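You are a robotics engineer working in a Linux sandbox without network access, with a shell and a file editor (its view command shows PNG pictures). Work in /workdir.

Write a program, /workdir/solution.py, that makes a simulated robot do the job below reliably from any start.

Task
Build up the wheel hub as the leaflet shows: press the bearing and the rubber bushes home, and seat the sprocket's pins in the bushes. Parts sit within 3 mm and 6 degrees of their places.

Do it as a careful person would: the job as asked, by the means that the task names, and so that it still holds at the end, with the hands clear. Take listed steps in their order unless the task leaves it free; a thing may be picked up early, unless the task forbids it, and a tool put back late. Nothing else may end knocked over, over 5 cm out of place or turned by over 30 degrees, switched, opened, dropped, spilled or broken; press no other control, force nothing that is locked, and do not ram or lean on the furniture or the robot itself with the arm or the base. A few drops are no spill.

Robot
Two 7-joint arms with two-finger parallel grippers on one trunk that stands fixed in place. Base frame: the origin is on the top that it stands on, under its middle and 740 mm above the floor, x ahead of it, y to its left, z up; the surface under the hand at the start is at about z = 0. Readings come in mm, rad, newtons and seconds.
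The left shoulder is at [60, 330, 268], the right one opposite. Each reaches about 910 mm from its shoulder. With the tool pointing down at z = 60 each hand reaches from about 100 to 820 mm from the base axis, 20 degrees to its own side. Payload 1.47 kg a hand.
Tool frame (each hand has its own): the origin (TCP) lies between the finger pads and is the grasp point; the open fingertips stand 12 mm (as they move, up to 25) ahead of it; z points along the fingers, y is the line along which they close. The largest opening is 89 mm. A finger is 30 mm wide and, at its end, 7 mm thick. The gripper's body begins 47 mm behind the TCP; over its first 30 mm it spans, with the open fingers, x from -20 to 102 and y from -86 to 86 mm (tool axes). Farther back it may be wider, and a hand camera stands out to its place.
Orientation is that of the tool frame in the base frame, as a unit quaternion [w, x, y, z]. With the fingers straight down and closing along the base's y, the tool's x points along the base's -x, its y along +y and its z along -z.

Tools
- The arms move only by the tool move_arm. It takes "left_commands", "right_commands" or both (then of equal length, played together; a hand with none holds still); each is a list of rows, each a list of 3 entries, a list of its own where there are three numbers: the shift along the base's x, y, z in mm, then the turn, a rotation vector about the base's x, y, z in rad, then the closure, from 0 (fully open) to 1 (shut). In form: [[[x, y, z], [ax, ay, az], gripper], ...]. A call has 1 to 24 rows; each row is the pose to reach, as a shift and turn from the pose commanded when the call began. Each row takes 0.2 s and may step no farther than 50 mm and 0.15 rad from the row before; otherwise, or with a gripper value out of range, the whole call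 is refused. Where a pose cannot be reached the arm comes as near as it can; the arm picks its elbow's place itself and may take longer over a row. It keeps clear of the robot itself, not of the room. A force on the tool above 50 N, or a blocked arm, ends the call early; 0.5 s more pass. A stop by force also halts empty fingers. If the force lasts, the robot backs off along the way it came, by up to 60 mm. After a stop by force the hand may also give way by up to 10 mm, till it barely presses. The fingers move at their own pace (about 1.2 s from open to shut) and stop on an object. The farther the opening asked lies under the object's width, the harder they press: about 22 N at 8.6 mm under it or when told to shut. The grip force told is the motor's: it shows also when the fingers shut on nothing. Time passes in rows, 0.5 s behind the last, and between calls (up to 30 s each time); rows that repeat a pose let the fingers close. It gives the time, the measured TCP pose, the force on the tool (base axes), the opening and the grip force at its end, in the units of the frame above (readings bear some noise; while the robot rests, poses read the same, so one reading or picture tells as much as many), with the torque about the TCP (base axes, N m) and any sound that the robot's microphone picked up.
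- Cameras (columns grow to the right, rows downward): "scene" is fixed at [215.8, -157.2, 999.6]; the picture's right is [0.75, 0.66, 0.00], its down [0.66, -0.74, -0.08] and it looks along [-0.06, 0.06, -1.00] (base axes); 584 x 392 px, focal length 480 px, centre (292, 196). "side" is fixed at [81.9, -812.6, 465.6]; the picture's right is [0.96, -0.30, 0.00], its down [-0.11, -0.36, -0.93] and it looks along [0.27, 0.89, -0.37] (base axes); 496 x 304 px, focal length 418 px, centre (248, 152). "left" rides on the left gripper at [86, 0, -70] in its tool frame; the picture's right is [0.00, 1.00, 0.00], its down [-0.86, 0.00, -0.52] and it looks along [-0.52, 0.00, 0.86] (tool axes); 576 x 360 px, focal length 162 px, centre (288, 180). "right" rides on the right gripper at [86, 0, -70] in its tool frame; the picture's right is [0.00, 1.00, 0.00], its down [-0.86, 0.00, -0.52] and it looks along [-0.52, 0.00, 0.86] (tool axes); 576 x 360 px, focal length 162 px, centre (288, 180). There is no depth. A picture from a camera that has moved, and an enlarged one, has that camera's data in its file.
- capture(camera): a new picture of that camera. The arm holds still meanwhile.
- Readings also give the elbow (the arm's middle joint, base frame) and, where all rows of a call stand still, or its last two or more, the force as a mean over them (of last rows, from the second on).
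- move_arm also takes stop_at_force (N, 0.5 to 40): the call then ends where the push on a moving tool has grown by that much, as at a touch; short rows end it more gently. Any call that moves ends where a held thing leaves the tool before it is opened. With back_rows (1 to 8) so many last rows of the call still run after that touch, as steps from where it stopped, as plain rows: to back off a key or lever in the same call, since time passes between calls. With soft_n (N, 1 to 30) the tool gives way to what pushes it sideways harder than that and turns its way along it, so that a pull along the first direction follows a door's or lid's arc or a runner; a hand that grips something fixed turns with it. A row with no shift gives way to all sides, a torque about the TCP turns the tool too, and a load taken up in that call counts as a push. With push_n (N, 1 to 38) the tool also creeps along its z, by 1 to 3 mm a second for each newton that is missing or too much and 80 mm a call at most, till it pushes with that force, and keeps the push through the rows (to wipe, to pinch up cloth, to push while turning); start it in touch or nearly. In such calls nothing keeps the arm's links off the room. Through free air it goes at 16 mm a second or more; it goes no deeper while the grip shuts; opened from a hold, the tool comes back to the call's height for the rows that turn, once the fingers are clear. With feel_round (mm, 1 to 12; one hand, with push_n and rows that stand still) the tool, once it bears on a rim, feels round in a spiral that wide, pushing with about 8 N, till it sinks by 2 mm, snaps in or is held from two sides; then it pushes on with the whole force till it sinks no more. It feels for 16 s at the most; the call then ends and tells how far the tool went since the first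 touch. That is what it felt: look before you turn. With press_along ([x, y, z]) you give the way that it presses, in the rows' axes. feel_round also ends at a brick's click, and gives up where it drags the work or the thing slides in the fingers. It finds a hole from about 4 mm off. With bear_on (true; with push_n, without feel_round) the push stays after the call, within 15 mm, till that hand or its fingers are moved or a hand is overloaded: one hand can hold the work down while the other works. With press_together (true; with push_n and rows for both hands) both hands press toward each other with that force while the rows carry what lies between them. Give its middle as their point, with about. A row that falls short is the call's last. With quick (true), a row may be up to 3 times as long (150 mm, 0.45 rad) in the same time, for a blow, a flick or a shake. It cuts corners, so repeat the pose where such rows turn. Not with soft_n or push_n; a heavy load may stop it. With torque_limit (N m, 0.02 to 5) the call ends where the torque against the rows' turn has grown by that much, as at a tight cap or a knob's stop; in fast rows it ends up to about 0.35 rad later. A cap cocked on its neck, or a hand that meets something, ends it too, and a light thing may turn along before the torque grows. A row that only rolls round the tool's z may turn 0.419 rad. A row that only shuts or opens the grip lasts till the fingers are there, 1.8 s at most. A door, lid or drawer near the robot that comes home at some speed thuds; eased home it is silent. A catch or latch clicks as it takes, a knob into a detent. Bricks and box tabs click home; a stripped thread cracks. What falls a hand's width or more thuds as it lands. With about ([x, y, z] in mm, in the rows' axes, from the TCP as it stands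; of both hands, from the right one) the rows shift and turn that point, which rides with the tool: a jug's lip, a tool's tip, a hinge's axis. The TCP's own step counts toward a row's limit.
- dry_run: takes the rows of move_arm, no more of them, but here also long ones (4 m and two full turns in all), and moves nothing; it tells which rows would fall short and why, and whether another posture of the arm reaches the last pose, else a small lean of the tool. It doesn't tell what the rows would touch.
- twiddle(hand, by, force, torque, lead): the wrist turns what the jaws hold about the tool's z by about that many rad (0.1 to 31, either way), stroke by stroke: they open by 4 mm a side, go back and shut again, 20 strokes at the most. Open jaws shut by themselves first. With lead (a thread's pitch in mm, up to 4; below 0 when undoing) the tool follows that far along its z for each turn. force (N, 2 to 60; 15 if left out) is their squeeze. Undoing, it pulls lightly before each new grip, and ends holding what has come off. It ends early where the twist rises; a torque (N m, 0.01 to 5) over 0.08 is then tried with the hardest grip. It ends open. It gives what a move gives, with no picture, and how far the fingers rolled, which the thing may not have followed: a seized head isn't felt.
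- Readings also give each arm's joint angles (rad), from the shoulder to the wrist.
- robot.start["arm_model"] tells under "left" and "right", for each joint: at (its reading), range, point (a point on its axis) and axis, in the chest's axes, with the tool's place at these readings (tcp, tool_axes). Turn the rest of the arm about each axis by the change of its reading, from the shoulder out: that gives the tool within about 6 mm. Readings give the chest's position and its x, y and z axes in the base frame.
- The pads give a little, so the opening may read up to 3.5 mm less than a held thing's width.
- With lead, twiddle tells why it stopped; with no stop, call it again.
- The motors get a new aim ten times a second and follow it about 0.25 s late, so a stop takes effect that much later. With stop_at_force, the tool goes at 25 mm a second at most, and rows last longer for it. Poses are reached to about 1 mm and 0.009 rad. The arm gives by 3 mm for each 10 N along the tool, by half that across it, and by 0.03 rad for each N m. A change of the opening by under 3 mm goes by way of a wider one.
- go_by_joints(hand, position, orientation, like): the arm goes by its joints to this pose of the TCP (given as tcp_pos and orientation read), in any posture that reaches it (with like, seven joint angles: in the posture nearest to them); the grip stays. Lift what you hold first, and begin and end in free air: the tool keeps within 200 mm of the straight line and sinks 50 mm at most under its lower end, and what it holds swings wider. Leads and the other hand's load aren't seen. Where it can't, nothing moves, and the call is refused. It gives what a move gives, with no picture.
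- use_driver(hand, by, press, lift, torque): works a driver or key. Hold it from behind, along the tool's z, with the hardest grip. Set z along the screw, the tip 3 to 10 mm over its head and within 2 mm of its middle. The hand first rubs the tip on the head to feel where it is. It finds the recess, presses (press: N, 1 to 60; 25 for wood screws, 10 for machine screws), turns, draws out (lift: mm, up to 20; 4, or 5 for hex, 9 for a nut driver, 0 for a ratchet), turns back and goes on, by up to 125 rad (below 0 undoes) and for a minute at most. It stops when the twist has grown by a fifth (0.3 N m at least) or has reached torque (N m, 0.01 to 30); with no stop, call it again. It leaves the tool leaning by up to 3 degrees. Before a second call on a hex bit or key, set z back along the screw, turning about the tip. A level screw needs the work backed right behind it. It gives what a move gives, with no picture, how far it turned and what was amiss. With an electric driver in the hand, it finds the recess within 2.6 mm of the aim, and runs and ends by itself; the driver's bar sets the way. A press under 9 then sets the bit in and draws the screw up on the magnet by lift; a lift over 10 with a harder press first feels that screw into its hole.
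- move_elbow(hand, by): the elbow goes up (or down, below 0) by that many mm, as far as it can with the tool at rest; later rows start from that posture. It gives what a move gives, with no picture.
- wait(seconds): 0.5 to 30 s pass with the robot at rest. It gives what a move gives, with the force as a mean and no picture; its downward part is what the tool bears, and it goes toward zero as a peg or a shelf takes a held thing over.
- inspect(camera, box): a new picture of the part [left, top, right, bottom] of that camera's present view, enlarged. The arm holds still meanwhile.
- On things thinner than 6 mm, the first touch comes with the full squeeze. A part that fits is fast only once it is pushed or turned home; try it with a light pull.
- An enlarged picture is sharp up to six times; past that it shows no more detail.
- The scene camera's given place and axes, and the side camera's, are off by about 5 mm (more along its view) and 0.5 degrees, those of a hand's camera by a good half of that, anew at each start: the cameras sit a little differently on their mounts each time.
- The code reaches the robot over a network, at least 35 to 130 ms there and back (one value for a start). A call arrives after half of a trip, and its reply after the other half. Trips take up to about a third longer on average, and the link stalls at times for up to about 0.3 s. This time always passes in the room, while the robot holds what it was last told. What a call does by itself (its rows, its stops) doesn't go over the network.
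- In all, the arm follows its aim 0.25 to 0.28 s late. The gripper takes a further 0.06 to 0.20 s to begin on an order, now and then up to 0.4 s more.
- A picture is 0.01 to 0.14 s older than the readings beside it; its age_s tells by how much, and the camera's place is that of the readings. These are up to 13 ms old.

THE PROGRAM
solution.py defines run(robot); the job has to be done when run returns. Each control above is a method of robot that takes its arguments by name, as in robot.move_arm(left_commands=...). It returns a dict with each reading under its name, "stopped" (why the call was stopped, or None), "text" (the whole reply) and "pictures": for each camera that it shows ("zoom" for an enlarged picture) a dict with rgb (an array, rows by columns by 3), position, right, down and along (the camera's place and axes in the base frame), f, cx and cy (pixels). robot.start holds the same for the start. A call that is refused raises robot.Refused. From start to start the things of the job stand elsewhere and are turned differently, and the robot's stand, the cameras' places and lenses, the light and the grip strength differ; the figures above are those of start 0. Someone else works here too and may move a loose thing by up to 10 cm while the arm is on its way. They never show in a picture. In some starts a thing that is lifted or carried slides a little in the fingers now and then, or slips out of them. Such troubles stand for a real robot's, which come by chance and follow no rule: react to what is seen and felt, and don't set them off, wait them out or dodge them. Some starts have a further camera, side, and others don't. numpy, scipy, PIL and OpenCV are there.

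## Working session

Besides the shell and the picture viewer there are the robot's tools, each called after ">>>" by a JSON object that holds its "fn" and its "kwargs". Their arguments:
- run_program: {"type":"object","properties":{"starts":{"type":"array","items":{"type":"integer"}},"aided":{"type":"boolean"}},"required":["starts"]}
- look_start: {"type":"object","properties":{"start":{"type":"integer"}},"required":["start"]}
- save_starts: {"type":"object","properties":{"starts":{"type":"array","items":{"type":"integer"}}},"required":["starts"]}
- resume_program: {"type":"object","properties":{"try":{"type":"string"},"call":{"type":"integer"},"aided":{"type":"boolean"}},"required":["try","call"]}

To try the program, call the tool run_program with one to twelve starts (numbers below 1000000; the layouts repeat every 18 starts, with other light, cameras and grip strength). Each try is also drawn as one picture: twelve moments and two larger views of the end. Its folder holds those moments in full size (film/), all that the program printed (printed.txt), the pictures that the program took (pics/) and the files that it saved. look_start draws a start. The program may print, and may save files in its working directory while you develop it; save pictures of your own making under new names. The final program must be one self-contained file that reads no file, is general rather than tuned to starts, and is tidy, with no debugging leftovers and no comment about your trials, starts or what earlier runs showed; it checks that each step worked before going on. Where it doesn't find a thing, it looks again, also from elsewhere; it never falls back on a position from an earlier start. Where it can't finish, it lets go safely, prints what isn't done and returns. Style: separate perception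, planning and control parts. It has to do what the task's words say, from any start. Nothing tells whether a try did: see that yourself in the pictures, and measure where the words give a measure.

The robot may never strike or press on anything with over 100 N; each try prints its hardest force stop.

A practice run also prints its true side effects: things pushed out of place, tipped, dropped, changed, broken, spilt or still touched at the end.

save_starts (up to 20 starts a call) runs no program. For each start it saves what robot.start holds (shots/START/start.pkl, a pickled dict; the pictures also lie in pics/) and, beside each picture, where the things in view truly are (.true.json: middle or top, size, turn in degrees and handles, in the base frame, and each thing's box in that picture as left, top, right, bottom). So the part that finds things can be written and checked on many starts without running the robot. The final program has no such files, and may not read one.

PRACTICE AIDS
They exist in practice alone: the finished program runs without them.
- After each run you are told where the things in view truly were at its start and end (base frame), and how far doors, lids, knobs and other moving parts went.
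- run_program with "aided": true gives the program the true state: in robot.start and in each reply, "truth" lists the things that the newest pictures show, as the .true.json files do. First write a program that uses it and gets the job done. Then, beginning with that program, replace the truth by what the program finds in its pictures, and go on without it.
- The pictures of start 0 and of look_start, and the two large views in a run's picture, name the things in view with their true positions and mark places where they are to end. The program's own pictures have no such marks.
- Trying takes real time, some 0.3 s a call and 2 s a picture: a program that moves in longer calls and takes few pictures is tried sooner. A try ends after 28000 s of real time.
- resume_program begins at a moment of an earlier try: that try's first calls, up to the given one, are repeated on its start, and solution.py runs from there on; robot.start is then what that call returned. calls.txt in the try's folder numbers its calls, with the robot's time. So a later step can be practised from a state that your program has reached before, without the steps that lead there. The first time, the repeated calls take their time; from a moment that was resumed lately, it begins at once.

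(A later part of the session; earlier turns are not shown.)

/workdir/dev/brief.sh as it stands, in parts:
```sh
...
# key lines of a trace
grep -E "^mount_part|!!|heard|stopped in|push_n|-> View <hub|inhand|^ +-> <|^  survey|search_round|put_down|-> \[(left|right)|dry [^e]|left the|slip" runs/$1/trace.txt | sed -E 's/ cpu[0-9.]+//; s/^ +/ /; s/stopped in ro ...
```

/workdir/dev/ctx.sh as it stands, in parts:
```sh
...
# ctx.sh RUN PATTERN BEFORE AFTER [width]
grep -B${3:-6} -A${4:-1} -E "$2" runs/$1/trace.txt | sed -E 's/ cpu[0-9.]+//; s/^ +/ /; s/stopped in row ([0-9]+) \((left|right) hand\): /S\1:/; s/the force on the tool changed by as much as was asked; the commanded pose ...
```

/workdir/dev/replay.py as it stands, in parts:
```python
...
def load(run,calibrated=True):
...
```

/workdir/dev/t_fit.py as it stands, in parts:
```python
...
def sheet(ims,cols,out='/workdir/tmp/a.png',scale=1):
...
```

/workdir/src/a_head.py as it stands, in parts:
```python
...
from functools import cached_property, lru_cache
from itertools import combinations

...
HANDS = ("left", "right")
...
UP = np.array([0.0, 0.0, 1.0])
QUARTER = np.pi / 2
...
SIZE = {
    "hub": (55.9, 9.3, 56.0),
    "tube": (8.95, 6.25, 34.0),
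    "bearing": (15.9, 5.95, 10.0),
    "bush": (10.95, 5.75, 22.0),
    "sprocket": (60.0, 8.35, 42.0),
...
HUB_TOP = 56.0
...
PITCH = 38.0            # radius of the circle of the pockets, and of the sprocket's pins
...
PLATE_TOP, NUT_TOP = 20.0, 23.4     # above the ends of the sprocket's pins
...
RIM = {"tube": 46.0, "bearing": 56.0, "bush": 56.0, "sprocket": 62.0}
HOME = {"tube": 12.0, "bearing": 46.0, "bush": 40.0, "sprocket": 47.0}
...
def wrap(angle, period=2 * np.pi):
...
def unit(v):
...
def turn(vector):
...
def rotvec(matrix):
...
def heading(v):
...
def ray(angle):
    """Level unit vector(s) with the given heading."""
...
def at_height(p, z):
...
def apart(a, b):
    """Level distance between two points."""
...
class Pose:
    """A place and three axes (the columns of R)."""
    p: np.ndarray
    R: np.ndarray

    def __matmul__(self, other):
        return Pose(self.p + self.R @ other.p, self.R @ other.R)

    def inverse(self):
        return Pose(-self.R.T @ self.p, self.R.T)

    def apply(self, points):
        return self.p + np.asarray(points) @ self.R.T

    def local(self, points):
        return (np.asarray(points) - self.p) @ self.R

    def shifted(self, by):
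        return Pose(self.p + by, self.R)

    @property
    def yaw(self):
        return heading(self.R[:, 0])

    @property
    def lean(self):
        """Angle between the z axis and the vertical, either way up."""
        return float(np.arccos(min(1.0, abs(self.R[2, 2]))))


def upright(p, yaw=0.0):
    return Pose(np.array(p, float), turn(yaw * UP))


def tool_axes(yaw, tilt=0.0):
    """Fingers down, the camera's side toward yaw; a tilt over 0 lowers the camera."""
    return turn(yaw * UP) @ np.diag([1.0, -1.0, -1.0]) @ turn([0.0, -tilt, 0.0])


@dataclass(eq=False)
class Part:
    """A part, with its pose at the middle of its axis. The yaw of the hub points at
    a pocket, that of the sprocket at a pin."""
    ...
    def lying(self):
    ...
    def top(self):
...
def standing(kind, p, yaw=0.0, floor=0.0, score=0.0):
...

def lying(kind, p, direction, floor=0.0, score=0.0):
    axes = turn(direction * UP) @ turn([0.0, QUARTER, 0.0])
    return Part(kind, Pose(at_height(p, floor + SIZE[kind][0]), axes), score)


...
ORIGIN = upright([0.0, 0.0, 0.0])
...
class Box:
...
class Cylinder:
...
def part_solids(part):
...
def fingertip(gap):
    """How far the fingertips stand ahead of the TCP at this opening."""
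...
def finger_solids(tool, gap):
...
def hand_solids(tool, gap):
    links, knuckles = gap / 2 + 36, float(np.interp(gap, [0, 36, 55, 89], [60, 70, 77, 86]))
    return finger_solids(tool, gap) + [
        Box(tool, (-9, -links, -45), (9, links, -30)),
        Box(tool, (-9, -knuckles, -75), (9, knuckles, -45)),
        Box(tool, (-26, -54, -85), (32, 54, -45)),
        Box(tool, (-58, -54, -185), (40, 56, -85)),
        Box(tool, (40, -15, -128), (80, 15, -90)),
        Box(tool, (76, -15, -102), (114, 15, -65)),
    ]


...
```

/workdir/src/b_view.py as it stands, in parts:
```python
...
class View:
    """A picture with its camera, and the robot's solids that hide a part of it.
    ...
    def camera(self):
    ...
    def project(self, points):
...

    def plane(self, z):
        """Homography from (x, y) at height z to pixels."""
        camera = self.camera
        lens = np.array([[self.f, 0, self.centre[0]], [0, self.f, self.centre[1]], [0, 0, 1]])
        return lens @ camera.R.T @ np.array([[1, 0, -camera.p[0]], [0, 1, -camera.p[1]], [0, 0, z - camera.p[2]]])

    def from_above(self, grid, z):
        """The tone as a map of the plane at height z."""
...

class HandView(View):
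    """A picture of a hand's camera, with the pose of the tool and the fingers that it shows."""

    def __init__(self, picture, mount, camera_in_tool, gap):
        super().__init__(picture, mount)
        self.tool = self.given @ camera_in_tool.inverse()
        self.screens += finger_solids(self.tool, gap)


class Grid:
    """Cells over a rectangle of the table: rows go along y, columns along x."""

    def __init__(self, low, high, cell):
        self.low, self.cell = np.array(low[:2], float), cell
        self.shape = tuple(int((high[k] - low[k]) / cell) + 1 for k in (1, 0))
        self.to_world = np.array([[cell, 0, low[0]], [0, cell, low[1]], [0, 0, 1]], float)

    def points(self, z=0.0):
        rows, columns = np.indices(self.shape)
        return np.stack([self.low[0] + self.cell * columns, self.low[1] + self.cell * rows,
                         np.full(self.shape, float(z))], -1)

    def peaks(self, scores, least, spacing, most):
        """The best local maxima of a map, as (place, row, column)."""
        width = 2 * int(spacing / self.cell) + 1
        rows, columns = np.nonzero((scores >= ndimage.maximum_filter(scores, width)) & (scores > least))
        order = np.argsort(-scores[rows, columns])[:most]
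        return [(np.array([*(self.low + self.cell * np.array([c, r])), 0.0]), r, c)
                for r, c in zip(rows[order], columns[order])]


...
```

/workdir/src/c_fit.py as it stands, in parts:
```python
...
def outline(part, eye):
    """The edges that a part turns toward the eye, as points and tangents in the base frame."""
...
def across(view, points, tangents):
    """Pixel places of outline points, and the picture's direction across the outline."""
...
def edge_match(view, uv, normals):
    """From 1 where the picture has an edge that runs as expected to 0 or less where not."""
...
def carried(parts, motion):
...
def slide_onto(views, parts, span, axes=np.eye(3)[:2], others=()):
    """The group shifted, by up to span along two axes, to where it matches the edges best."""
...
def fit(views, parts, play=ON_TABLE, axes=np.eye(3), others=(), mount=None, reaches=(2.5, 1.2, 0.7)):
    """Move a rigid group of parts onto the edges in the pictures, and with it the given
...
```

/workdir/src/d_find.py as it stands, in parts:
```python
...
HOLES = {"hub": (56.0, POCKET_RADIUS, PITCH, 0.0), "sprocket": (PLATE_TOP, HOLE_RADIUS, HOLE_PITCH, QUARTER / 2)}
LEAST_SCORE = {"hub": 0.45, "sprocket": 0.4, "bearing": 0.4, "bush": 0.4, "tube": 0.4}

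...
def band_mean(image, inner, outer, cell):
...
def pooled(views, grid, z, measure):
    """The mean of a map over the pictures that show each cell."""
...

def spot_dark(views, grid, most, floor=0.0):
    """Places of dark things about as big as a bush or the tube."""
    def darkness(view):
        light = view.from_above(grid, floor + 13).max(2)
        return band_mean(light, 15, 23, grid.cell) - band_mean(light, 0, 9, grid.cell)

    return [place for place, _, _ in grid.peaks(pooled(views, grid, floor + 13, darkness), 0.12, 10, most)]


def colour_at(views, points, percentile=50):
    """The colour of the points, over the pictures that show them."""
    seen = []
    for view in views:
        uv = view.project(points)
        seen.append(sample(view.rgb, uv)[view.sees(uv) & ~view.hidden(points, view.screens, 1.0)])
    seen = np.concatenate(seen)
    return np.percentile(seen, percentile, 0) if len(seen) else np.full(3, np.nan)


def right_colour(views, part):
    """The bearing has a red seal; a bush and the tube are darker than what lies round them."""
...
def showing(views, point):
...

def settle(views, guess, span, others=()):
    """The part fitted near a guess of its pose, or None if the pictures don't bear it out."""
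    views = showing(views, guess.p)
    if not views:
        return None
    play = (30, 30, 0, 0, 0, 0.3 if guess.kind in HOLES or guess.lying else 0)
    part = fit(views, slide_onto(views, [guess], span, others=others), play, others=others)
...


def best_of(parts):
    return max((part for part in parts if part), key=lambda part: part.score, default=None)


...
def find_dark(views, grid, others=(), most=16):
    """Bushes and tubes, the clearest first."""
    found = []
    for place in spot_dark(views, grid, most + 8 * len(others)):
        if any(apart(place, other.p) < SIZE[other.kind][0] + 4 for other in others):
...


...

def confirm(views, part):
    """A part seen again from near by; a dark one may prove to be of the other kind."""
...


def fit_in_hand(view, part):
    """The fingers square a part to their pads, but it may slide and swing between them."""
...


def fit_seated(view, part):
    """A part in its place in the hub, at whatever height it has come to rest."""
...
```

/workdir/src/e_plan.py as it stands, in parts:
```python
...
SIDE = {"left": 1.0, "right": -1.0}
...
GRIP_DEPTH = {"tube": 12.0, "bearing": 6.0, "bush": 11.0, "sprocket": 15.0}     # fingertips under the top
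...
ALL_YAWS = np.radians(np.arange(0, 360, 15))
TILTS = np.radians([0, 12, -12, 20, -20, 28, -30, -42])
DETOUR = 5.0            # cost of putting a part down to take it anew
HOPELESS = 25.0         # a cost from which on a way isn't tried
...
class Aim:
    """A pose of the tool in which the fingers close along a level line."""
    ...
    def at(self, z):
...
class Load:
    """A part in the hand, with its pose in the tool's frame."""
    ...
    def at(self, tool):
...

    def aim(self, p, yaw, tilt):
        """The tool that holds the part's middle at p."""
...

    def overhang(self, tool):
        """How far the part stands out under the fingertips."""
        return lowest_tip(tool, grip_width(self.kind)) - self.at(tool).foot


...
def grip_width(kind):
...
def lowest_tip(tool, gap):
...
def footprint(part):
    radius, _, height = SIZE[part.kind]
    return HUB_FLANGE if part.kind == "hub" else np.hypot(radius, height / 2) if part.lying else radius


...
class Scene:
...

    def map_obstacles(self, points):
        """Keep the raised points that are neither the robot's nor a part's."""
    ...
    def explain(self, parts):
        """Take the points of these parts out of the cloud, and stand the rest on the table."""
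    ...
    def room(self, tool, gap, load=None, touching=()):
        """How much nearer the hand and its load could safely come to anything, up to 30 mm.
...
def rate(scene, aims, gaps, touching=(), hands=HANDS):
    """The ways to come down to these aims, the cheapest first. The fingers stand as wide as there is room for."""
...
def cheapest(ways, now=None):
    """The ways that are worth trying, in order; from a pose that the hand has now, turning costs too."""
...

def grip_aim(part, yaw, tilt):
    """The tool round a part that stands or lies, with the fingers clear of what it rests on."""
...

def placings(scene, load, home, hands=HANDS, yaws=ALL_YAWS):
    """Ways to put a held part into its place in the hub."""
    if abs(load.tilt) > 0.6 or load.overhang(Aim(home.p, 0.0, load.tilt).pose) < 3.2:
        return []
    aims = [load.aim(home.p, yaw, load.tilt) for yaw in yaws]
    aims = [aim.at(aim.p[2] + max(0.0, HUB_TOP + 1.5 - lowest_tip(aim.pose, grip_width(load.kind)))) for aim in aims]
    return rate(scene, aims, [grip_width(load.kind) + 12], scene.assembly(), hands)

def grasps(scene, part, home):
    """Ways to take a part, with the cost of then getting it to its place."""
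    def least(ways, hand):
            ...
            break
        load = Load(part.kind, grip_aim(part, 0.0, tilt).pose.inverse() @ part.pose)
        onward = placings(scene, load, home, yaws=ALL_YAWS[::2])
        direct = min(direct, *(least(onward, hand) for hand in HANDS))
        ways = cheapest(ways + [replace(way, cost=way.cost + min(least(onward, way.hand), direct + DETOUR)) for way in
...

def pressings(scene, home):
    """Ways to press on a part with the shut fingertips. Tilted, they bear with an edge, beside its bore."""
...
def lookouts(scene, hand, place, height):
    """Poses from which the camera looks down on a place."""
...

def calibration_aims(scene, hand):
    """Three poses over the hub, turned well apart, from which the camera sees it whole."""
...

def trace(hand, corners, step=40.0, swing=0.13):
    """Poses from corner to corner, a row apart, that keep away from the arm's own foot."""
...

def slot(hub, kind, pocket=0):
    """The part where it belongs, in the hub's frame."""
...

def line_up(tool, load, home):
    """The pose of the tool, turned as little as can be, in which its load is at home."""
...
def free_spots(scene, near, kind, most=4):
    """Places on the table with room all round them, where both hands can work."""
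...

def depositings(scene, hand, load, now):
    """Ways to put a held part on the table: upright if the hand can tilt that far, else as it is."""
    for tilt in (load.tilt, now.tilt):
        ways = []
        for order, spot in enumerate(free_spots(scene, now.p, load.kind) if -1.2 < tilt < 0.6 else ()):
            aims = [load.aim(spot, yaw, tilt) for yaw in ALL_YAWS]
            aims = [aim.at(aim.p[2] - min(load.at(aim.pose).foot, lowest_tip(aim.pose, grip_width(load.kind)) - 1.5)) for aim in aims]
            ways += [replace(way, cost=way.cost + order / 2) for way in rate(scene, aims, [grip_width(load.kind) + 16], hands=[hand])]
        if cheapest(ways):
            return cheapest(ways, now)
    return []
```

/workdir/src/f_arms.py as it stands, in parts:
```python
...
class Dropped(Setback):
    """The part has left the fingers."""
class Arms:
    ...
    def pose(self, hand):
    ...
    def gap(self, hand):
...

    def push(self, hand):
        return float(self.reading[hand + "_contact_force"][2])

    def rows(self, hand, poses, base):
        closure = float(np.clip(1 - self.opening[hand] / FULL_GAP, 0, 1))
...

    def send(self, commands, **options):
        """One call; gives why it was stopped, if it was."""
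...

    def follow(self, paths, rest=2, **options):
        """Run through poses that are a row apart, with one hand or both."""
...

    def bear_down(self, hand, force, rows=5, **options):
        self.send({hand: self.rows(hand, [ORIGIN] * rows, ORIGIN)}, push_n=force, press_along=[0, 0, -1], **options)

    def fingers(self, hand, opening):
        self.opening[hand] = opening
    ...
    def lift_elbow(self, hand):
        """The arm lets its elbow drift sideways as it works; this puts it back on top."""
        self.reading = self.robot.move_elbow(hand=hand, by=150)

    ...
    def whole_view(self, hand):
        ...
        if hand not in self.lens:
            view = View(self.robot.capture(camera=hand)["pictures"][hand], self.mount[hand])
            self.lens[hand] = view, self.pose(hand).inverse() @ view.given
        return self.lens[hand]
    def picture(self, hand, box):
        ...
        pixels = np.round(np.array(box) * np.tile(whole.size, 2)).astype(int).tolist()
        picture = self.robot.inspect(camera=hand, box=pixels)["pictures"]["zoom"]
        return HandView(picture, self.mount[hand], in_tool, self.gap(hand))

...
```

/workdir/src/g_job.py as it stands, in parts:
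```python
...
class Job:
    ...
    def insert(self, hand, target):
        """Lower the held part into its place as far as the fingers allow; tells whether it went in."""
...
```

```bash
cd /workdir && cat > dev/t_bias.py <<'E'
import re,sys,numpy as np
np.set_printoptions(precision=1,suppress=True)
num=lambda s:np.array([float(x) for x in re.findall(r'-?\d+\.?\d*',s)])
for run in sys.argv[1:]:
    L=open(f'runs/{run}/trace.txt').read().split('\n'); out=[]
    for i,l in enumerate(L):
        if re.match(r' +insert',l):
            kind=re.search(r'<(\w+)',l)[1]; hand=l.split()[1]
            b=[x for x in L[i-16:i] if 'View <hub' in x][-1]; a=[]
            for x in L[i+1:i+16]:
                if 'View <hub' in x: a=[x]; break
                if '-> False' in x: break
            if a:
                p=lambda x:num(re.search(r'hub \[([^]]*)',x)[1])[:2]
                out.append(f'{kind[:2]}{hand[0]}{p(a[0])-p(b)}')
    print(run,' '.join(out))
E
python3 dev/t_bias.py 011_start{1..6}; grep -B14 -A8 -m1 "feel_round" runs/012_start0/trace.txt >/dev/null; grep -n "inhand" runs/012_start0/trace.txt | tail -8 | cut -c1-80
```

```text
011_start1 tur[0.1 0.2] ber[-0.1 -0.1] bur[-0.1  0. ] bur[-0.5 -0.2] bur[ 0.2 -0.4] bur[ 0.2 -0.1]
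011_start2 tur[-0.2  0. ] ber[ 0.  -0.2] bur[-0.2 -0.3] bur[-0.1 -0.4] bur[ 0.  -0.2] bur[-0.1 -0.1]
011_start3 tur[-0.3  0.1] ber[0. 0.] bur[0.2 0.3] bur[0.1 0. ] bul[-0.1  0.3] bur[ 0.1 -0.2]
011_start4 
011_start5 tul[-0.3 -0.1] bel[-0.1 -0.2] bul[-0.2  0. ] bul[0. 0.] bul[0.2 0.2] bur[ 0.1 -0.2]
011_start6 tur[-0.2  0.1] ber[ 0.1 -0.1] bur[0.2 0. ] bur[ 0.  -0.3] bur[0.  0.2] bur[ 0.1 -0.1]
1064:    -> None inhand [ 0.4  1.  24.5] cpu0.2
1075:  -> None inhand [ 0.1  1.  24.8] cpu0.1
1089:    -> None inhand [ 0.3  1.  24.6] cpu0.2
1104:  -> None inhand [ 0.1  1.  24.8] cpu0.1
1118:    -> None inhand [ 0.3  1.  24.7] cpu0.1
1129:  -> None inhand [ 0.   1.  24.8] cpu0.1
1143:    -> None inhand [ 0.2  1.  24.7] cpu0.1
1153:  -> None inhand [ 0.1  1.  24.9] cpu0.2
```

```bash
cd /workdir && sed -n 1108,1130p runs/012_start0/trace.txt | sed -E 's/ cpu[0-9.]+//; s/^ +/ /; s/stopped in row ([0-9]+) \((left|right) hand\): /S\1:/; s/the force on the tool changed by as much as was asked; the commanded pose now lies[^{]*/touch /; s/ el[-0-9,.]+//; s/, .press_along.: \[0, 0, -1\]//; s/  +/ /g; s/stop_at_force/saf/' | cut -c1-140;  grep "inhand" runs/012_start0/trace.txt | sed -E 's/.*inhand//; s/cpu.*//' | awk 'NR%4==1' | tr '\n' ' '
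```

```text
 travel left Aim([249.6 -3.1 119.8] 15 1)
 route 4 z120 room 25
 #526 t746.1 5 l [250.1 -2.3 119.8] F[0. 0.1 0.7] gap20.2 j7 1.3 
 see_hub left
 #527 inspect left [226, 92, 429, 219]
 -> View <hub [274. -33.1 28. ] lean0.0 yaw39.9 s0.95 true[274.0, -34.0, 28.0] tilt0 yaw40>
 see_load left
 #528 inspect left [240, 179, 336, 239]
 fit_in_hand View <bush [250.1 -1.4 95.1] lean0.4 yaw1.4 s0.00 true[250.0, -2.0, 95.0] tilt1>
 -> <bush [250.2 -1.4 95.2] lean0.4 yaw1.4 s0.86 true[250.0, -2.0, 95.0] tilt1> 
 -> None inhand [ 0.3 1. 24.7]
 -> True 
#529 t747.8 4 l [247. -3.8 96.9] F[-1.6 0.9 0.7] gap20.2 j7 1.3 
#530 t749.4 9 {'saf': 3} l [248.9 -4.5 91.9] F[-0.1 -0.1 -0.3] gap20.2 j7 1.3 S6:touch 
#531 t752.0 10 {'push_n': 3.5, 'soft_n': 1} l [247.4 -4.4 91.6] F[-0.3 1.7 5.1] gap20.2 j7 1.3 
#532 t754.6 10 {'push_n': 3.5, 'soft_n': 1} l [247.3 -4.4 91.7] F[0.6 0.2 3.1] gap20.2 j7 1.3 
#533 t756.2 5 l [246.5 -2.8 119.1] F[-0.4 -0.4 -0.8] gap20.2 j7 1.3 
see_load left
 #534 inspect left [240, 179, 336, 239]
 fit_in_hand View <bush [246.4 -1.7 94.6] lean0.3 yaw1.4 s0.00 true[246.0, -3.0, 94.0] tilt1>
 -> <bush [246.2 -1.8 94.4] lean0.5 yaw1.5 s0.93 true[246.0, -3.0, 94.0] tilt1> 
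 -> None inhand [ 0. 1. 24.8]
hover left <bush [38. 0. 23.] lean0.0 yaw0.0 s0.00 true[155.0, -25.0, 11.0] tilt0>
 [ 0.5  0.9 23.9]   [ 0.7  0.9 23.9]   [ 0.4  0.9 23.5]   [ 0.5  0.9 23.1]   [ 0.3  1.  22.9]   [ 0.6  0.9 24. ]   [-0.7  1.  22.9]   [-0.3  1.  24.7]   [-0.5  0.9 24.8]   [-0.2  1.  24.5]   [ 0.   1.  24.3]   [-0.2  1.1 24.3]   [-0.1  1.  24.5]   [ 0.1  1.  24.5]   [ 0.2  1.  24.7]   [ 0.1  1.  24.8]   [ 0.1  1.  24.9]  
```

```bash
cd /workdir && cat > /tmp/c.py <<'E'
import sys; sys.path.insert(0,'/workdir/dev')
from replay import *
np.set_printoptions(precision=2,suppress=True)
for run in ['012_start0']+[f'011_start{s}' for s in range(1,7)]:
    V,M=load(run); o={}
    for v in V.values(): o[v.hand]=v.tool.local(v.given.p)
    print(run,o)
S=pickle.load(open('shots/0/start.pkl','rb'))
for h in HANDS:
    w,x,y,z=S[h+'_orientation']; T=Pose(np.array(S[h+'_tcp_pos']),Rotation.from_quat([x,y,z,w]).as_matrix()); print(T.local(S['pictures'][h]['position']))
E
python3 /tmp/c.py; sed -n 1,12p runs/012_start0/calls.txt | cut -c1-200
```

```text
012_start0 {'left': array([ 85.99,   1.1 , -70.17]), 'right': array([ 86.66,  -0.51, -69.36])}
011_start1 {'left': array([ 87.15,   0.5 , -70.36]), 'right': array([ 85.73,   0.22, -69.41])}
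011_start2 {'left': array([ 86.63,   1.21, -70.33]), 'right': array([ 85.88,  -0.42, -69.58])}
011_start3 {'left': array([ 87.21,  -0.36, -70.13]), 'right': array([ 85.83,   0.3 , -69.68])}
011_start4 {'left': array([ 87.21,  -0.25, -70.58]), 'right': array([ 85.67,   0.36, -69.19])}
011_start5 {'left': array([ 85.87,  -0.64, -70.32]), 'right': array([ 86.28,   0.28, -69.38])}
011_start6 {'left': array([ 85.72,  -1.45, -70.67]), 'right': array([ 86.39,   0.06, -69.27])}
[ 86.2   0.8 -70.4]
[ 86.3  -0.2 -69.4]
1 0.8 s move_arm
2 2.9 s move_arm
3 3.8 s move_elbow
4 4.8 s move_elbow
5 4.9 s capture
6 4.9 s inspect
7 5.0 s capture
8 5.0 s inspect
9 6.6 s move_arm
10 6.7 s inspect
11 6.8 s inspect
12 8.3 s move_arm
```

```bash
cd /workdir && cat > /tmp/c.py <<'E'
import sys; sys.path.insert(0,'/workdir/dev')
from replay import *
np.set_printoptions(precision=2,suppress=True)
for s,run in enumerate(['012_start0']+[f'011_start{s}' for s in range(1,7)]):
    V,M=load(run); o={}
    for v in V.values(): o[v.hand]=v.tool.inverse()@v.given
    S=pickle.load(open(f'shots/{s}/start.pkl','rb')); r=[]
    for h in HANDS:
        w,x,y,z=S[h+'_orientation']; T=Pose(np.array(S[h+'_tcp_pos']),Rotation.from_quat([x,y,z,w]).as_matrix())
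        c=T.inverse()@View(S['pictures'][h],None).given
        d=c@o[h].inverse(); r.append((d.apply([0,0,25])-[0,0,25],np.degrees(rotvec(d.R)).round(2)))
    print(run,*r)
print(S['left_orientation'], [k for k in S if 'left' not in k and 'right' not in k], list(S['pictures']['left']))
E
python3 /tmp/c.py
```

```text
012_start0 (array([ 0.19, -0.19, -0.25]), array([-0.01, -0.01, -0.06])) (array([-0.36,  0.47, -0.04]), array([-0.01,  0.  , -0.09]))
011_start1 (array([ 0.27, -0.63,  0.47]), array([-0.03,  0.07, -0.08])) (array([ 0.23, -0.6 ,  0.27]), array([-0.1 , -0.03, -0.04]))
011_start2 (array([ 0.33, -0.62,  0.48]), array([-0.02,  0.1 , -0.04])) (array([ 0.44, -0.25, -0.1 ]), array([-0.03, -0.05,  0.07]))
011_start3 (array([-0.26, -0.4 , -0.02]), array([-0.  ,  0.03,  0.09])) (array([-0.02, -0.4 ,  0.29]), array([ 0.01,  0.01, -0.01]))
011_start4 (array([-0.03, -0.87, -0.03]), array([ 0.11, -0.07, -0.1 ])) (array([ 0.15, -0.12, -0.  ]), array([-0.01,  0.07, -0.02]))
011_start5 (array([-0.41,  0.54,  0.27]), array([-0.03,  0.1 , -0.1 ])) (array([-0.3 ,  0.02, -0.23]), array([ 0.06, -0.07, -0.06]))
011_start6 (array([-0.3 ,  0.59,  0.3 ]), array([ 0.03, -0.05,  0.12])) (array([-0.01,  0.26, -0.1 ]), array([0.05, 0.07, 0.04]))
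[0.0, -0.001, 1.0, 0.0] ['stopped', 'text', 't', 'chest position', 'chest axes', 'pictures', 'arm_model'] ['position', 'right', 'down', 'along', 'f', 'cx', 'cy', 'age_s', 'rgb']
```

```bash
cd /workdir && cat > /tmp/c.py <<'E'
import sys; sys.path.insert(0,'/workdir/dev')
from replay import *
np.set_printoptions(precision=3,suppress=True)
V,M=load('012_start0')
for n in (527,528,534):
    v=V[n]; print(n,v.tool.p,v.tool.R.T.round(3).tolist(),v.load.pose.p,v.load.pose.R[:,2],v.gap)
E
python3 /tmp/c.py
```

```text
527 [250.03   -0.334 119.887] [[0.965, 0.264, -0.015], [0.264, -0.965, 0.002], [-0.013, -0.006, -1.0]] [ 0.096  1.006 24.81 ] [-0.014 -0.004 -1.   ] 20.2
528 [250.027  -0.33  119.889] [[0.965, 0.264, -0.015], [0.264, -0.965, 0.002], [-0.013, -0.006, -1.0]] [ 0.096  1.006 24.81 ] [-0.014 -0.004 -1.   ] 20.2
534 [246.386  -0.89  119.252] [[0.964, 0.264, -0.02], [0.264, -0.965, -0.009], [-0.021, 0.003, -1.0]] [ 0.282  1.017 24.663] [-0.017 -0.004 -1.   ] 20.2
```

```bash
cd /workdir && cat > /tmp/c.py <<'E'
import sys,re; sys.path.insert(0,'/workdir/dev')
from replay import *
np.set_printoptions(precision=2,suppress=True)
num=lambda s:np.array([float(x) for x in re.findall(r'-?\d+\.?\d*',s)])
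for run in ['012_start0']+[f'011_start{s}' for s in range(1,7)]:
    V,M=load(run); last={}; D={h:[] for h in HANDS}
    for l in open(f'runs/{run}/trace.txt'):
        for m in re.finditer(r' ([lr]) \[([^]]*)\] F',l): last['left' if m[1]=='l' else 'right']=num(m[2])
        m=re.match(r' *#(\d+) inspect (\w+)',l)
        if m and int(m[1])>10 and int(m[1]) in V: D[m[2]].append((V[int(m[1])].tool,last[m[2]]))
    for h in HANDS:
        A=np.concatenate([np.c_[t.R,np.eye(3)[:,:2]] for t,p in D[h]]); b=np.concatenate([p-t.p for t,p in D[h]])
        x=np.linalg.lstsq(A,b,rcond=None)[0]
        print(run,h,len(D[h]),'tool',x[:3],'base',x[3:],'res',(A@x-b).std().round(2),abs(A@x-b).max().round(1))
E
python3 /tmp/c.py
```

```text
012_start0 left 109 tool [-0.21  1.06  0.11] base [-0.  -0.8] res 0.15 0.5
012_start0 right 8 tool [ 0.58 -0.48  0.2 ] base [0.29 0.11] res 0.15 0.3
011_start1 left 20 tool [ 1.06  0.62 -0.05] base [ 1.26 -0.1 ] res 0.17 0.5
011_start1 right 56 tool [-0.33  0.05  0.09] base [-0.2   0.13] res 0.19 0.7
011_start2 left 13 tool [ 0.38  1.34 -0.17] base [ 0.86 -0.75] res 0.12 0.2
011_start2 right 51 tool [-0.3  -0.37 -0.07] base [-0.04  0.39] res 0.2 0.6
011_start3 left 19 tool [ 0.8  -0.4   0.01] base [0.58 0.62] res 0.16 0.3
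011_start3 right 50 tool [-0.52  0.27 -0.32] base [-0.49  0.01] res 0.17 0.5
011_start4 left 44 tool [ 0.97 -0.12 -0.13] base [0.94 0.62] res 0.14 0.4
011_start4 right 44 tool [-0.79  0.39 -0.04] base [-0.63  0.04] res 0.17 0.4
011_start5 left 50 tool [-0.47 -0.58 -0.23] base [-0.7   0.51] res 0.18 0.6
011_start5 right 22 tool [0.09 0.4  0.19] base [ 0.04 -0.54] res 0.15 0.5
011_start6 left 8 tool [-0.46 -1.34 -0.29] base [-0.79  0.63] res 0.11 0.3
011_start6 right 46 tool [0.11 0.07 0.06] base [ 0.04 -0.52] res 0.16 0.4
```

```bash
cd /workdir
cat > /tmp/c.py <<'E'
import sys; sys.path.insert(0,'/workdir/dev')
from replay import *
V,M=load('011_start4'); ns=sorted(V)
for n in ns[-12:]:
    t=[t for t in V[n].truth if 'tube' in t['name']]
    if t: break
print(t, ns[-14:])
ims=[]
for n in ns[-12:]:
    v=V[n]
    if showing([v],np.array(t[0]['centre'],float)):
        u=v.project(np.array(t[0]['centre'],float)); ims.append(cv2.resize(cv2.getRectSubPix(v.rgb,(100,100),tuple(u)),None,fx=3,fy=3).clip(0,255).astype('uint8'))
sheet(ims[:6],3,scale=1)
E
python3 /tmp/c.py
```

```text
[{'name': 'spacer tube', 'centre': [249.0, 55.0, 11.0], 'size': [18.0, 18.0, 34.0], 'yaw': 128.0, 'tilt': 78, 'foot_top_z': [-4.0, 26.0]}] [166, 167, 171, 172, 174, 175, 177, 178, 182, 183, 185, 186, 188, 189]
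```

View /workdir/tmp/a.png

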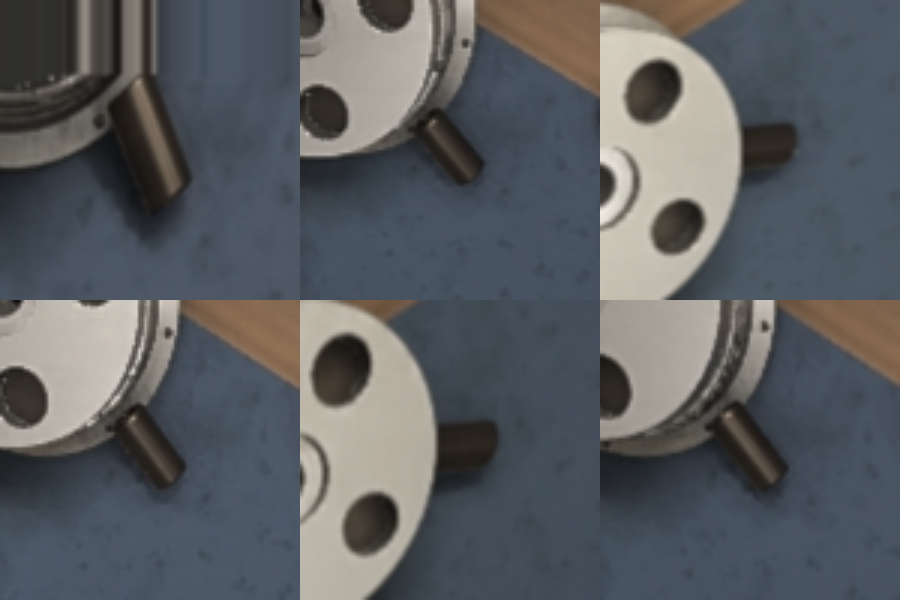

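```bash
cd /workdir && rm -rf src_v2 && cp -r src src_v2 && cat > /tmp/ed.py <<'E'
def sub(p,a,b,n=1):
    s=open(p).read(); assert s.count(a)>=1,(p,a[:60]); assert n==0 or s.count(a)==n,(p,a[:60],s.count(a)); open(p,'w').write(s.replace(a,b))
def between(p,a,b,new):
    s=open(p).read(); i=s.index(a); j=s.index(b,i) if b else len(s); open(p,'w').write(s[:i]+new+s[j:])
A,B,C,D,P,F,G=[f'/workdir/src/{n}.py' for n in 'a_head b_view c_fit d_find e_plan f_arms g_job'.split()]
E
cp /tmp/ed.py dev/ed.py; cat > /tmp/e1.py <<'E'
from ed import *
between(A,'    @property\n    def lying(self):','    @property\n    def top(self):','''    @property
    def fallen(self):
        return self.pose.lean > 0.17

    @property
    def half_height(self):
        radius, _, height = SIZE[self.kind]
        return height / 2 * np.cos(self.pose.lean) + (radius * np.sin(self.pose.lean) if self.fallen else 0)

''')
between(A,'def lying(kind','# =====','''def leaning(kind, p, direction, lean):
    return Part(kind, Pose(p, turn(direction * UP) @ turn([0.0, lean, 0.0])))


''')
sub(A,'''        Box(tool, (76, -15, -102), (114, 15, -65)),
''','''        Box(tool, (76, -15, -102), (114, 15, -65)),
        Cylinder(tool, 62, -310, -185),
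''')
between(B,'class HandView(View):','class Grid:','''class HandView(View):
    """A picture of a hand's camera, placed by the tool's reading, with the fingers that it shows."""

    def __init__(self, picture, mount, tool, camera_in_tool, gap):
        super().__init__(picture, mount)
        self.tool, self.given = tool, tool @ camera_in_tool
        self.screens += finger_solids(tool, gap)


''')
sub(B,'''    def plane(self, z):''','''    def behind(self, solids):
        """The same picture, with more things known to hide a part of it."""
        view = copy(self)
        view.screens = self.screens + solids
        return view

    def plane(self, z):''')
between(D,'def spot_dark(','def colour_at(','''def spot_blobs(views, grid, kind, most, heights=(13.0,)):
    """Places of things with the colour and about the size of a small part: red for the bearing, else dark."""
    def contrast(view, z):
        tone = view.from_above(grid, z)
        likeness = tone[..., 0] - tone[..., 1] if kind == "bearing" else -tone.max(2)
        core = 13 if kind == "bearing" else 9
        return band_mean(likeness, 0, core, grid.cell) - band_mean(likeness, core + 6, core + 14, grid.cell)

    maps = np.array([pooled(views, grid, z, lambda view: contrast(view, z)) for z in heights])
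    return [at_height(place, heights[maps[:, row, column].argmax()])
            for place, row, column in grid.peaks(maps.max(0), 0.08, 10, most)]


''')
sub(D,'LEAST_SCORE = {"hub": 0.45, "sprocket": 0.4, "bearing": 0.4, "bush": 0.4, "tube": 0.4}','LEAST_SCORE = {"hub": 0.45, "sprocket": 0.5, "bearing": 0.5, "bush": 0.55, "tube": 0.55}')
between(D,'def settle(views','def best_of(','''def credible(views, part):
    return part if part and part.score > LEAST_SCORE[part.kind] and right_colour(views, part) else None


def settle(views, guess, span, others=()):
    """The part fitted near a guess of its place, or None if the pictures don't bear it out."""
    views = showing(views, guess.p)
    if not views:
        return None
    play = (30, 30, 0, 0, 0, 0.3 if guess.kind in HOLES or guess.fallen else 0)
    return credible(views, fit(views, slide_onto(views, [guess], span, others=others), play, others=others))


''')
sub(D,'for place in spot_dark(views, grid, most + 8 * len(others)):','for place in spot_blobs(views, grid, "bush", most + 8 * len(others)):')
between(D,'def confirm(','def fit_in_hand(','''def fit_any_way(views, kind, place):
    """The part near a place, whichever way its axis points."""
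    views = showing(views, place)
    ticks = np.arange(-6.0, 6.1, 2.0)
    shifts = np.stack(np.meshgrid(ticks, ticks, ticks), -1).reshape(-1, 3)
    guesses = []
    for lean in np.radians(np.arange(0, 91, 15)) if views else ():
        span = np.pi if lean > 1.5 else 2 * np.pi
        for direction in np.linspace(0, span, int(span * np.sin(lean) / 0.28) + 1, endpoint=False):
            part = leaning(kind, place, direction, lean)
            total = -10.0 * (part.foot + shifts[:, 2] < -4)
            for view in views:
                points, tangents = (column[::2] for column in outline(part, view.camera.p))
                total += edge_match(view, view.project(points + shifts[:, None]), across(view, points, tangents)[1]).mean(1)
            guesses.append(Part(kind, part.pose.shifted(shifts[total.argmax()]), total.max() / len(views)))
    fits = []
    for part in sorted(guesses, key=lambda part: -part.score)[:4]:
        for reaches in ((3.5, 2.0), (1.5, 0.8)):
            part = fit(views, [part], (5, 5, 5, 0.3, 0.3, 0), part.pose.R, reaches=reaches)
        fits.append(part)
    return best_of(part for part in fits if part.foot > -5)


def find_strays(views, grid, kind, others, heights, most=6):
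    """Parts in any pose that aren't among the others, the clearest first, however faint."""
    solids = [solid for other in others for solid in part_solids(other)]
    views = [view.behind(solids) for view in views]
    fits = [fit_any_way(views, kind, place) for place in spot_blobs(views, grid, kind, most, heights)]
    fits = [part for part in fits if part and right_colour(views, part)
            and all(np.linalg.norm(part.p - other.p) > 10 for other in others)]
    return sorted(fits, key=lambda part: -part.score)


def confirm(view, part, others):
    """A part seen again from near by; a dark one that stands may prove to be of the other kind."""
    kinds = ("bush", "tube") if part.kind in ("bush", "tube") and not part.fallen else (part.kind,)
    guesses = [Part(kind, part.pose.shifted((SIZE[kind][2] - SIZE[part.kind][2]) / 2 * UP)) for kind in kinds]
    return best_of(settle([view], guess, 6 if part.fallen else 12, others) for guess in guesses)


''')
between(D,'def fit_seated(',None,'''def fit_seated(views, part):
    """A part in its place in the hub, at whatever height it has come to rest; None if it isn't there."""
    wall = Cylinder(upright(at_height(part.p, 0)), 70, 0, min(RIM[part.kind], HUB_TOP) - 2.5)
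    walled = [view.behind([wall]) for view in views]
    play = (0.5, 0.5, 3, 0, 0, 0.05 * (part.kind == "sprocket"))
    seen = best_of(fit(walled, [replace(part, pose=part.pose.shifted(up * UP))], play) for up in (0, 2, 4, 7, 10, 14))
    return seen if seen.score > LEAST_SCORE[part.kind] else None
''')

# planning
between(P,'    @property\n    def tilt(self):\n        """The tilt of the tool at which','    def aim(self, p, yaw, tilt):','''    @property
    def endwise(self):
        return abs(self.pose.R[1, 2]) > 0.7

    @property
    def width(self):
        return SIZE[self.kind][2] if self.endwise else grip_width(self.kind)

    @property
    def tilt(self):
        """The tilt of the tool at which the part is upright."""
        return QUARTER if self.endwise else wrap(np.arctan2(-self.pose.R[0, 2], -self.pose.R[2, 2]), np.pi)

    @property
    def contact(self):
        """Length of the line along which the pads bear on the part."""
        radius, _, height = SIZE[self.kind]
        along = np.arange(NUT_TOP if self.kind == "sprocket" else 1.5, height - 1, 0.5) - height / 2
        line = self.pose.p + np.arange(-radius, radius, 0.5)[:, None] * UP if self.endwise else self.pose.apply(along[:, None] * UP)
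        return 0.5 * np.sum((np.abs(line[:, 0]) < 15) & (line[:, 2] < fingertip(self.width)))

''')
sub(P,'return lowest_tip(tool, grip_width(self.kind)) - self.at(tool).foot','return lowest_tip(tool, self.width) - self.at(tool).foot')
sub(P,'if part.lying else radius','if part.fallen else radius')
sub(P,'''DETOUR = 5.0 ''','''STEEPEST = (-1.2, 0.6)  # tilts with which the hand can come down to the table
DETOUR = 5.0 ''')
between(P,'def grip_aim(','def placings(','''def tips_at(place, corner, yaw, tilt, gap):
    """The tool with the middle of its fingertips over a place and their lowest corner at this height."""
    aim = Aim(place - tool_axes(yaw, tilt)[:, 2] * fingertip(gap), yaw, tilt)
    return aim.at(aim.p[2] + corner - lowest_tip(aim.pose, gap))


def grip_aim(part, yaw, tilt):
    """The tool round a standing part, with the fingers clear of what it stands on."""
    floor = part.foot + (NUT_TOP if part.kind == "sprocket" else 0)
    corner = max(part.top - GRIP_DEPTH[part.kind] - 6 * abs(np.sin(tilt)), floor + 2.5)
    return tips_at(part.p - np.sign(tilt) * 6 * np.cos(tilt) * ray(yaw), corner, yaw, tilt, grip_width(part.kind))


def held(part, aim):
    return Load(part.kind, aim.pose.inverse() @ part.pose)


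''')
sub(P,'''    if abs(load.tilt) > 0.6 or load.overhang(Aim(home.p, 0.0, load.tilt).pose) < 3.2:
        return []
''','''    if not fits_in(load):
        return []
''')
sub(P,'''def placings(''','''def fits_in(load):
    """Whether a part held like this can be put into the hub."""
    overhang = load.overhang(Aim(ORIGIN.p, 0.0, load.tilt).pose)
    return abs(load.tilt) < STEEPEST[1] and overhang > max(HUB_TOP - RIM[load.kind], 0) + 3.2 + 8 * (load.kind == "tube")


def stands_up(load):
    """Whether a part held like this can be stood on the table."""
    return STEEPEST[0] < load.tilt < STEEPEST[1] and load.overhang(Aim(ORIGIN.p, 0.0, load.tilt).pose) > 0.5


def placings(''')
sub(P,'''        load = Load(part.kind, grip_aim(part, 0.0, tilt).pose.inverse() @ part.pose)
        onward = placings(scene, load, home, yaws=ALL_YAWS[::2])
''','''        onward = placings(scene, held(part, grip_aim(part, 0.0, tilt)), home, yaws=ALL_YAWS[::2])
''')
sub(P,'"""Ways to take a part, with the cost of then getting it to its place."""','"""Ways to take a standing part, with the cost of then getting it to its place."""')
sub(P,'''def pressings(''','''def rescues(scene, part):
    """Ways to take a part that lies or leans: by its sides so that it can be stood up, or
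    any way, to lay it where there is more room."""
    radius, ways = SIZE[part.kind][0], []
    quarters = (0, 2, 1, 3) if part.pose.lean > 1.25 and part.kind != "sprocket" else (0, 2)
    corners = {max(2.5, round(part.p[2] - depth)) for depth in (radius - 3, radius / 2, 2, -3, -8)}
    for yaw, tilt in product(heading(part.pose.R[:, 2]) + QUARTER * np.array(quarters), np.radians([0, 14, -14, 28, -28, 35, -42])):
        options = []
        for along, corner in product(range(-24, 25, 2), corners):
            aim = tips_at(part.p + along * ray(yaw), corner, yaw, tilt, grip_width(part.kind))
            load = held(part, aim)
            if load.contact > 5 and aim.pose.local(part.p)[2] > -5:
                options.append((max(0, 14 - load.contact) / 2 + abs(along) / 20 + 2 * DETOUR * (not stands_up(load)), aim, load))
        options.sort(key=lambda option: option[0])
        for cost, aim, load in options[:4] + options[4::len(options) // 8 + 1]:
            rated = rate(scene, [aim], [load.width + 18, load.width + 8], [part])
            ways += [replace(way, cost=way.cost + cost) for way in rated]
    return cheapest(ways)


def pressings(''')
between(P,'def calibration_aims(','def trace(','''def lookouts_round(scene, hand, place, lowest=140):
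    """Three ways to look down on a place, turned well apart."""
    def cost(triple):
        return sum(way.cost for way in triple) + 6 * np.linalg.norm(ray([way.aim.yaw for way in triple]).mean(0))

    best = {}
    for way in cheapest(replace(way, cost=way.cost + up / 20) for up in (0, 30, 70) for way in lookouts(scene, hand, place, lowest + up)):
        best.setdefault(round(wrap(way.aim.yaw), 2), way)
    return sorted(min(combinations(best.values(), 3), key=cost, default=()), key=lambda way: SIDE[hand] * way.aim.yaw)


''')
between(P,'def depositings(',None,'''def depositings(scene, hand, load, now):
    """Ways to put a held part on the table: upright if it can be stood up, else as it is."""
    for tilt in [load.tilt] * stands_up(load) + [now.tilt]:
        ways = []
        for order, spot in enumerate(free_spots(scene, now.p, load.kind)):
            aims = [load.aim(spot, yaw, tilt) for yaw in ALL_YAWS]
            aims = [aim.at(aim.p[2] - min(load.at(aim.pose).foot, lowest_tip(aim.pose, load.width) - 1)) for aim in aims]
            ways += [replace(way, cost=way.cost + order / 2) for way in rate(scene, aims, [load.width + 16], hands=[hand])]
        if cheapest(ways):
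            return cheapest(ways, now)
    return []
''')
sub(P,'lowest_tip(aim.pose, grip_width(load.kind)))) for aim in aims]\n    return rate(scene, aims, [grip_width(load.kind) + 12]','lowest_tip(aim.pose, load.width))) for aim in aims]\n    return rate(scene, aims, [load.width + 12]')
sub(P,'''    def map_obstacles(''','''    def free_slots(self, kind):
        """The places in the hub, in its frame, that wait for a part of this kind."""
        places = PITCH * ray(QUARTER * np.arange(4)) if kind == "bush" else [ORIGIN.p]
        slots = [standing(kind, place, floor=HOME[kind] - self.hub.p[2]) for place in places]
        return [slot for slot in slots if all(np.linalg.norm(slot.p - part.p) > 1 for part in self.seated)]

    def in_hub(self, slot):
        return carried([slot], self.hub.pose)[0]

    def stock(self, kind):
        """The clearest loose parts of a kind, as many as are still needed at most."""
        parts = sorted((part for part in self.loose if part.kind == kind), key=lambda part: -part.score)
        return parts[:len(self.free_slots(kind))]

    def lacks(self, kind):
        return len(self.stock(kind)) < len(self.free_slots(kind))

    def add(self, part):
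        """A part that has been found: in a place of its own in the hub, or loose."""
        for slot in self.free_slots(part.kind):
            sunk = part.top < HUB_TOP if part.kind == "tube" else part.foot < RIM[part.kind] - 2
            if sunk and part.pose.lean < 0.6 and apart(part.p, self.in_hub(slot).p) < 4:
                self.seated.append(slot)
                return
        self.loose.append(part)
        self.explain([part])

    def map_obstacles(''')
between(P,'def slot(','def line_up(','')
sub(A,'from itertools import combinations','from itertools import combinations, product')

# arms
between(F,'    def push(self, hand):','    def rows(','''    def side_force(self, hand):
        return at_height(self.reading[hand + "_contact_force"], 0)

''')
between(F,'    def send(','    def follow(','''    def note(self, reply):
        """Take in the readings of a reply; gives why its call was stopped, if it was."""
        self.reading = reply
        if reply.get("heard"):
            self.sounds.append(str(reply["heard"]))
        for hand, load in self.load.items():
            if load and (self.gap(hand) < 0.5 * load.width or "left the" in str(reply["stopped"])):
                self.load[hand] = None
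                raise Dropped(f"the {load.kind} slipped out of the {hand} hand")
        return reply["stopped"]

    def send(self, commands, **options):
        return self.note(self.robot.move_arm(**{hand + "_commands": rows for hand, rows in commands.items()}, **options))

''')
between(F,'    def bear_down(','    def fingers(','''    def bear_down(self, hand, force, aside=ORIGIN.p, **options):
        self.send({hand: self.rows(hand, [upright(aside)] * 5, ORIGIN)}, push_n=force, press_along=[0, 0, -1], **options)

    def ease_in(self, hand):
        """Under a light push, give way to a rim that presses the held part sideways."""
        aside = ORIGIN.p
        for _ in range(5):
            self.bear_down(hand, 3.5, aside)
            if np.linalg.norm(self.side_force(hand)) < 1.4:
                break
            aside = 0.7 * unit(self.side_force(hand))

''')
sub(F,'self.reading = self.robot.move_elbow(hand=hand, by=150)','self.note(self.robot.move_elbow(hand=hand, by=150))')
sub(F,'''            view = View(self.robot.capture(camera=hand)["pictures"][hand], self.mount[hand])
''','''            self.note(self.robot.capture(camera=hand))
            view = View(self.reading["pictures"][hand], self.mount[hand])
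''')
sub(F,'''        picture = self.robot.inspect(camera=hand, box=pixels)["pictures"]["zoom"]
        return HandView(picture, self.mount[hand], in_tool, self.gap(hand))''','''        self.note(self.robot.inspect(camera=hand, box=pixels))
        return HandView(self.reading["pictures"]["zoom"], self.mount[hand], self.pose(hand), in_tool, self.gap(hand))''')
E
cd dev && python3 /tmp/e1.py 2>&1 || (cp /tmp/ed.py /tmp/ed_.py; echo fail)
```

```text
(no output)
```

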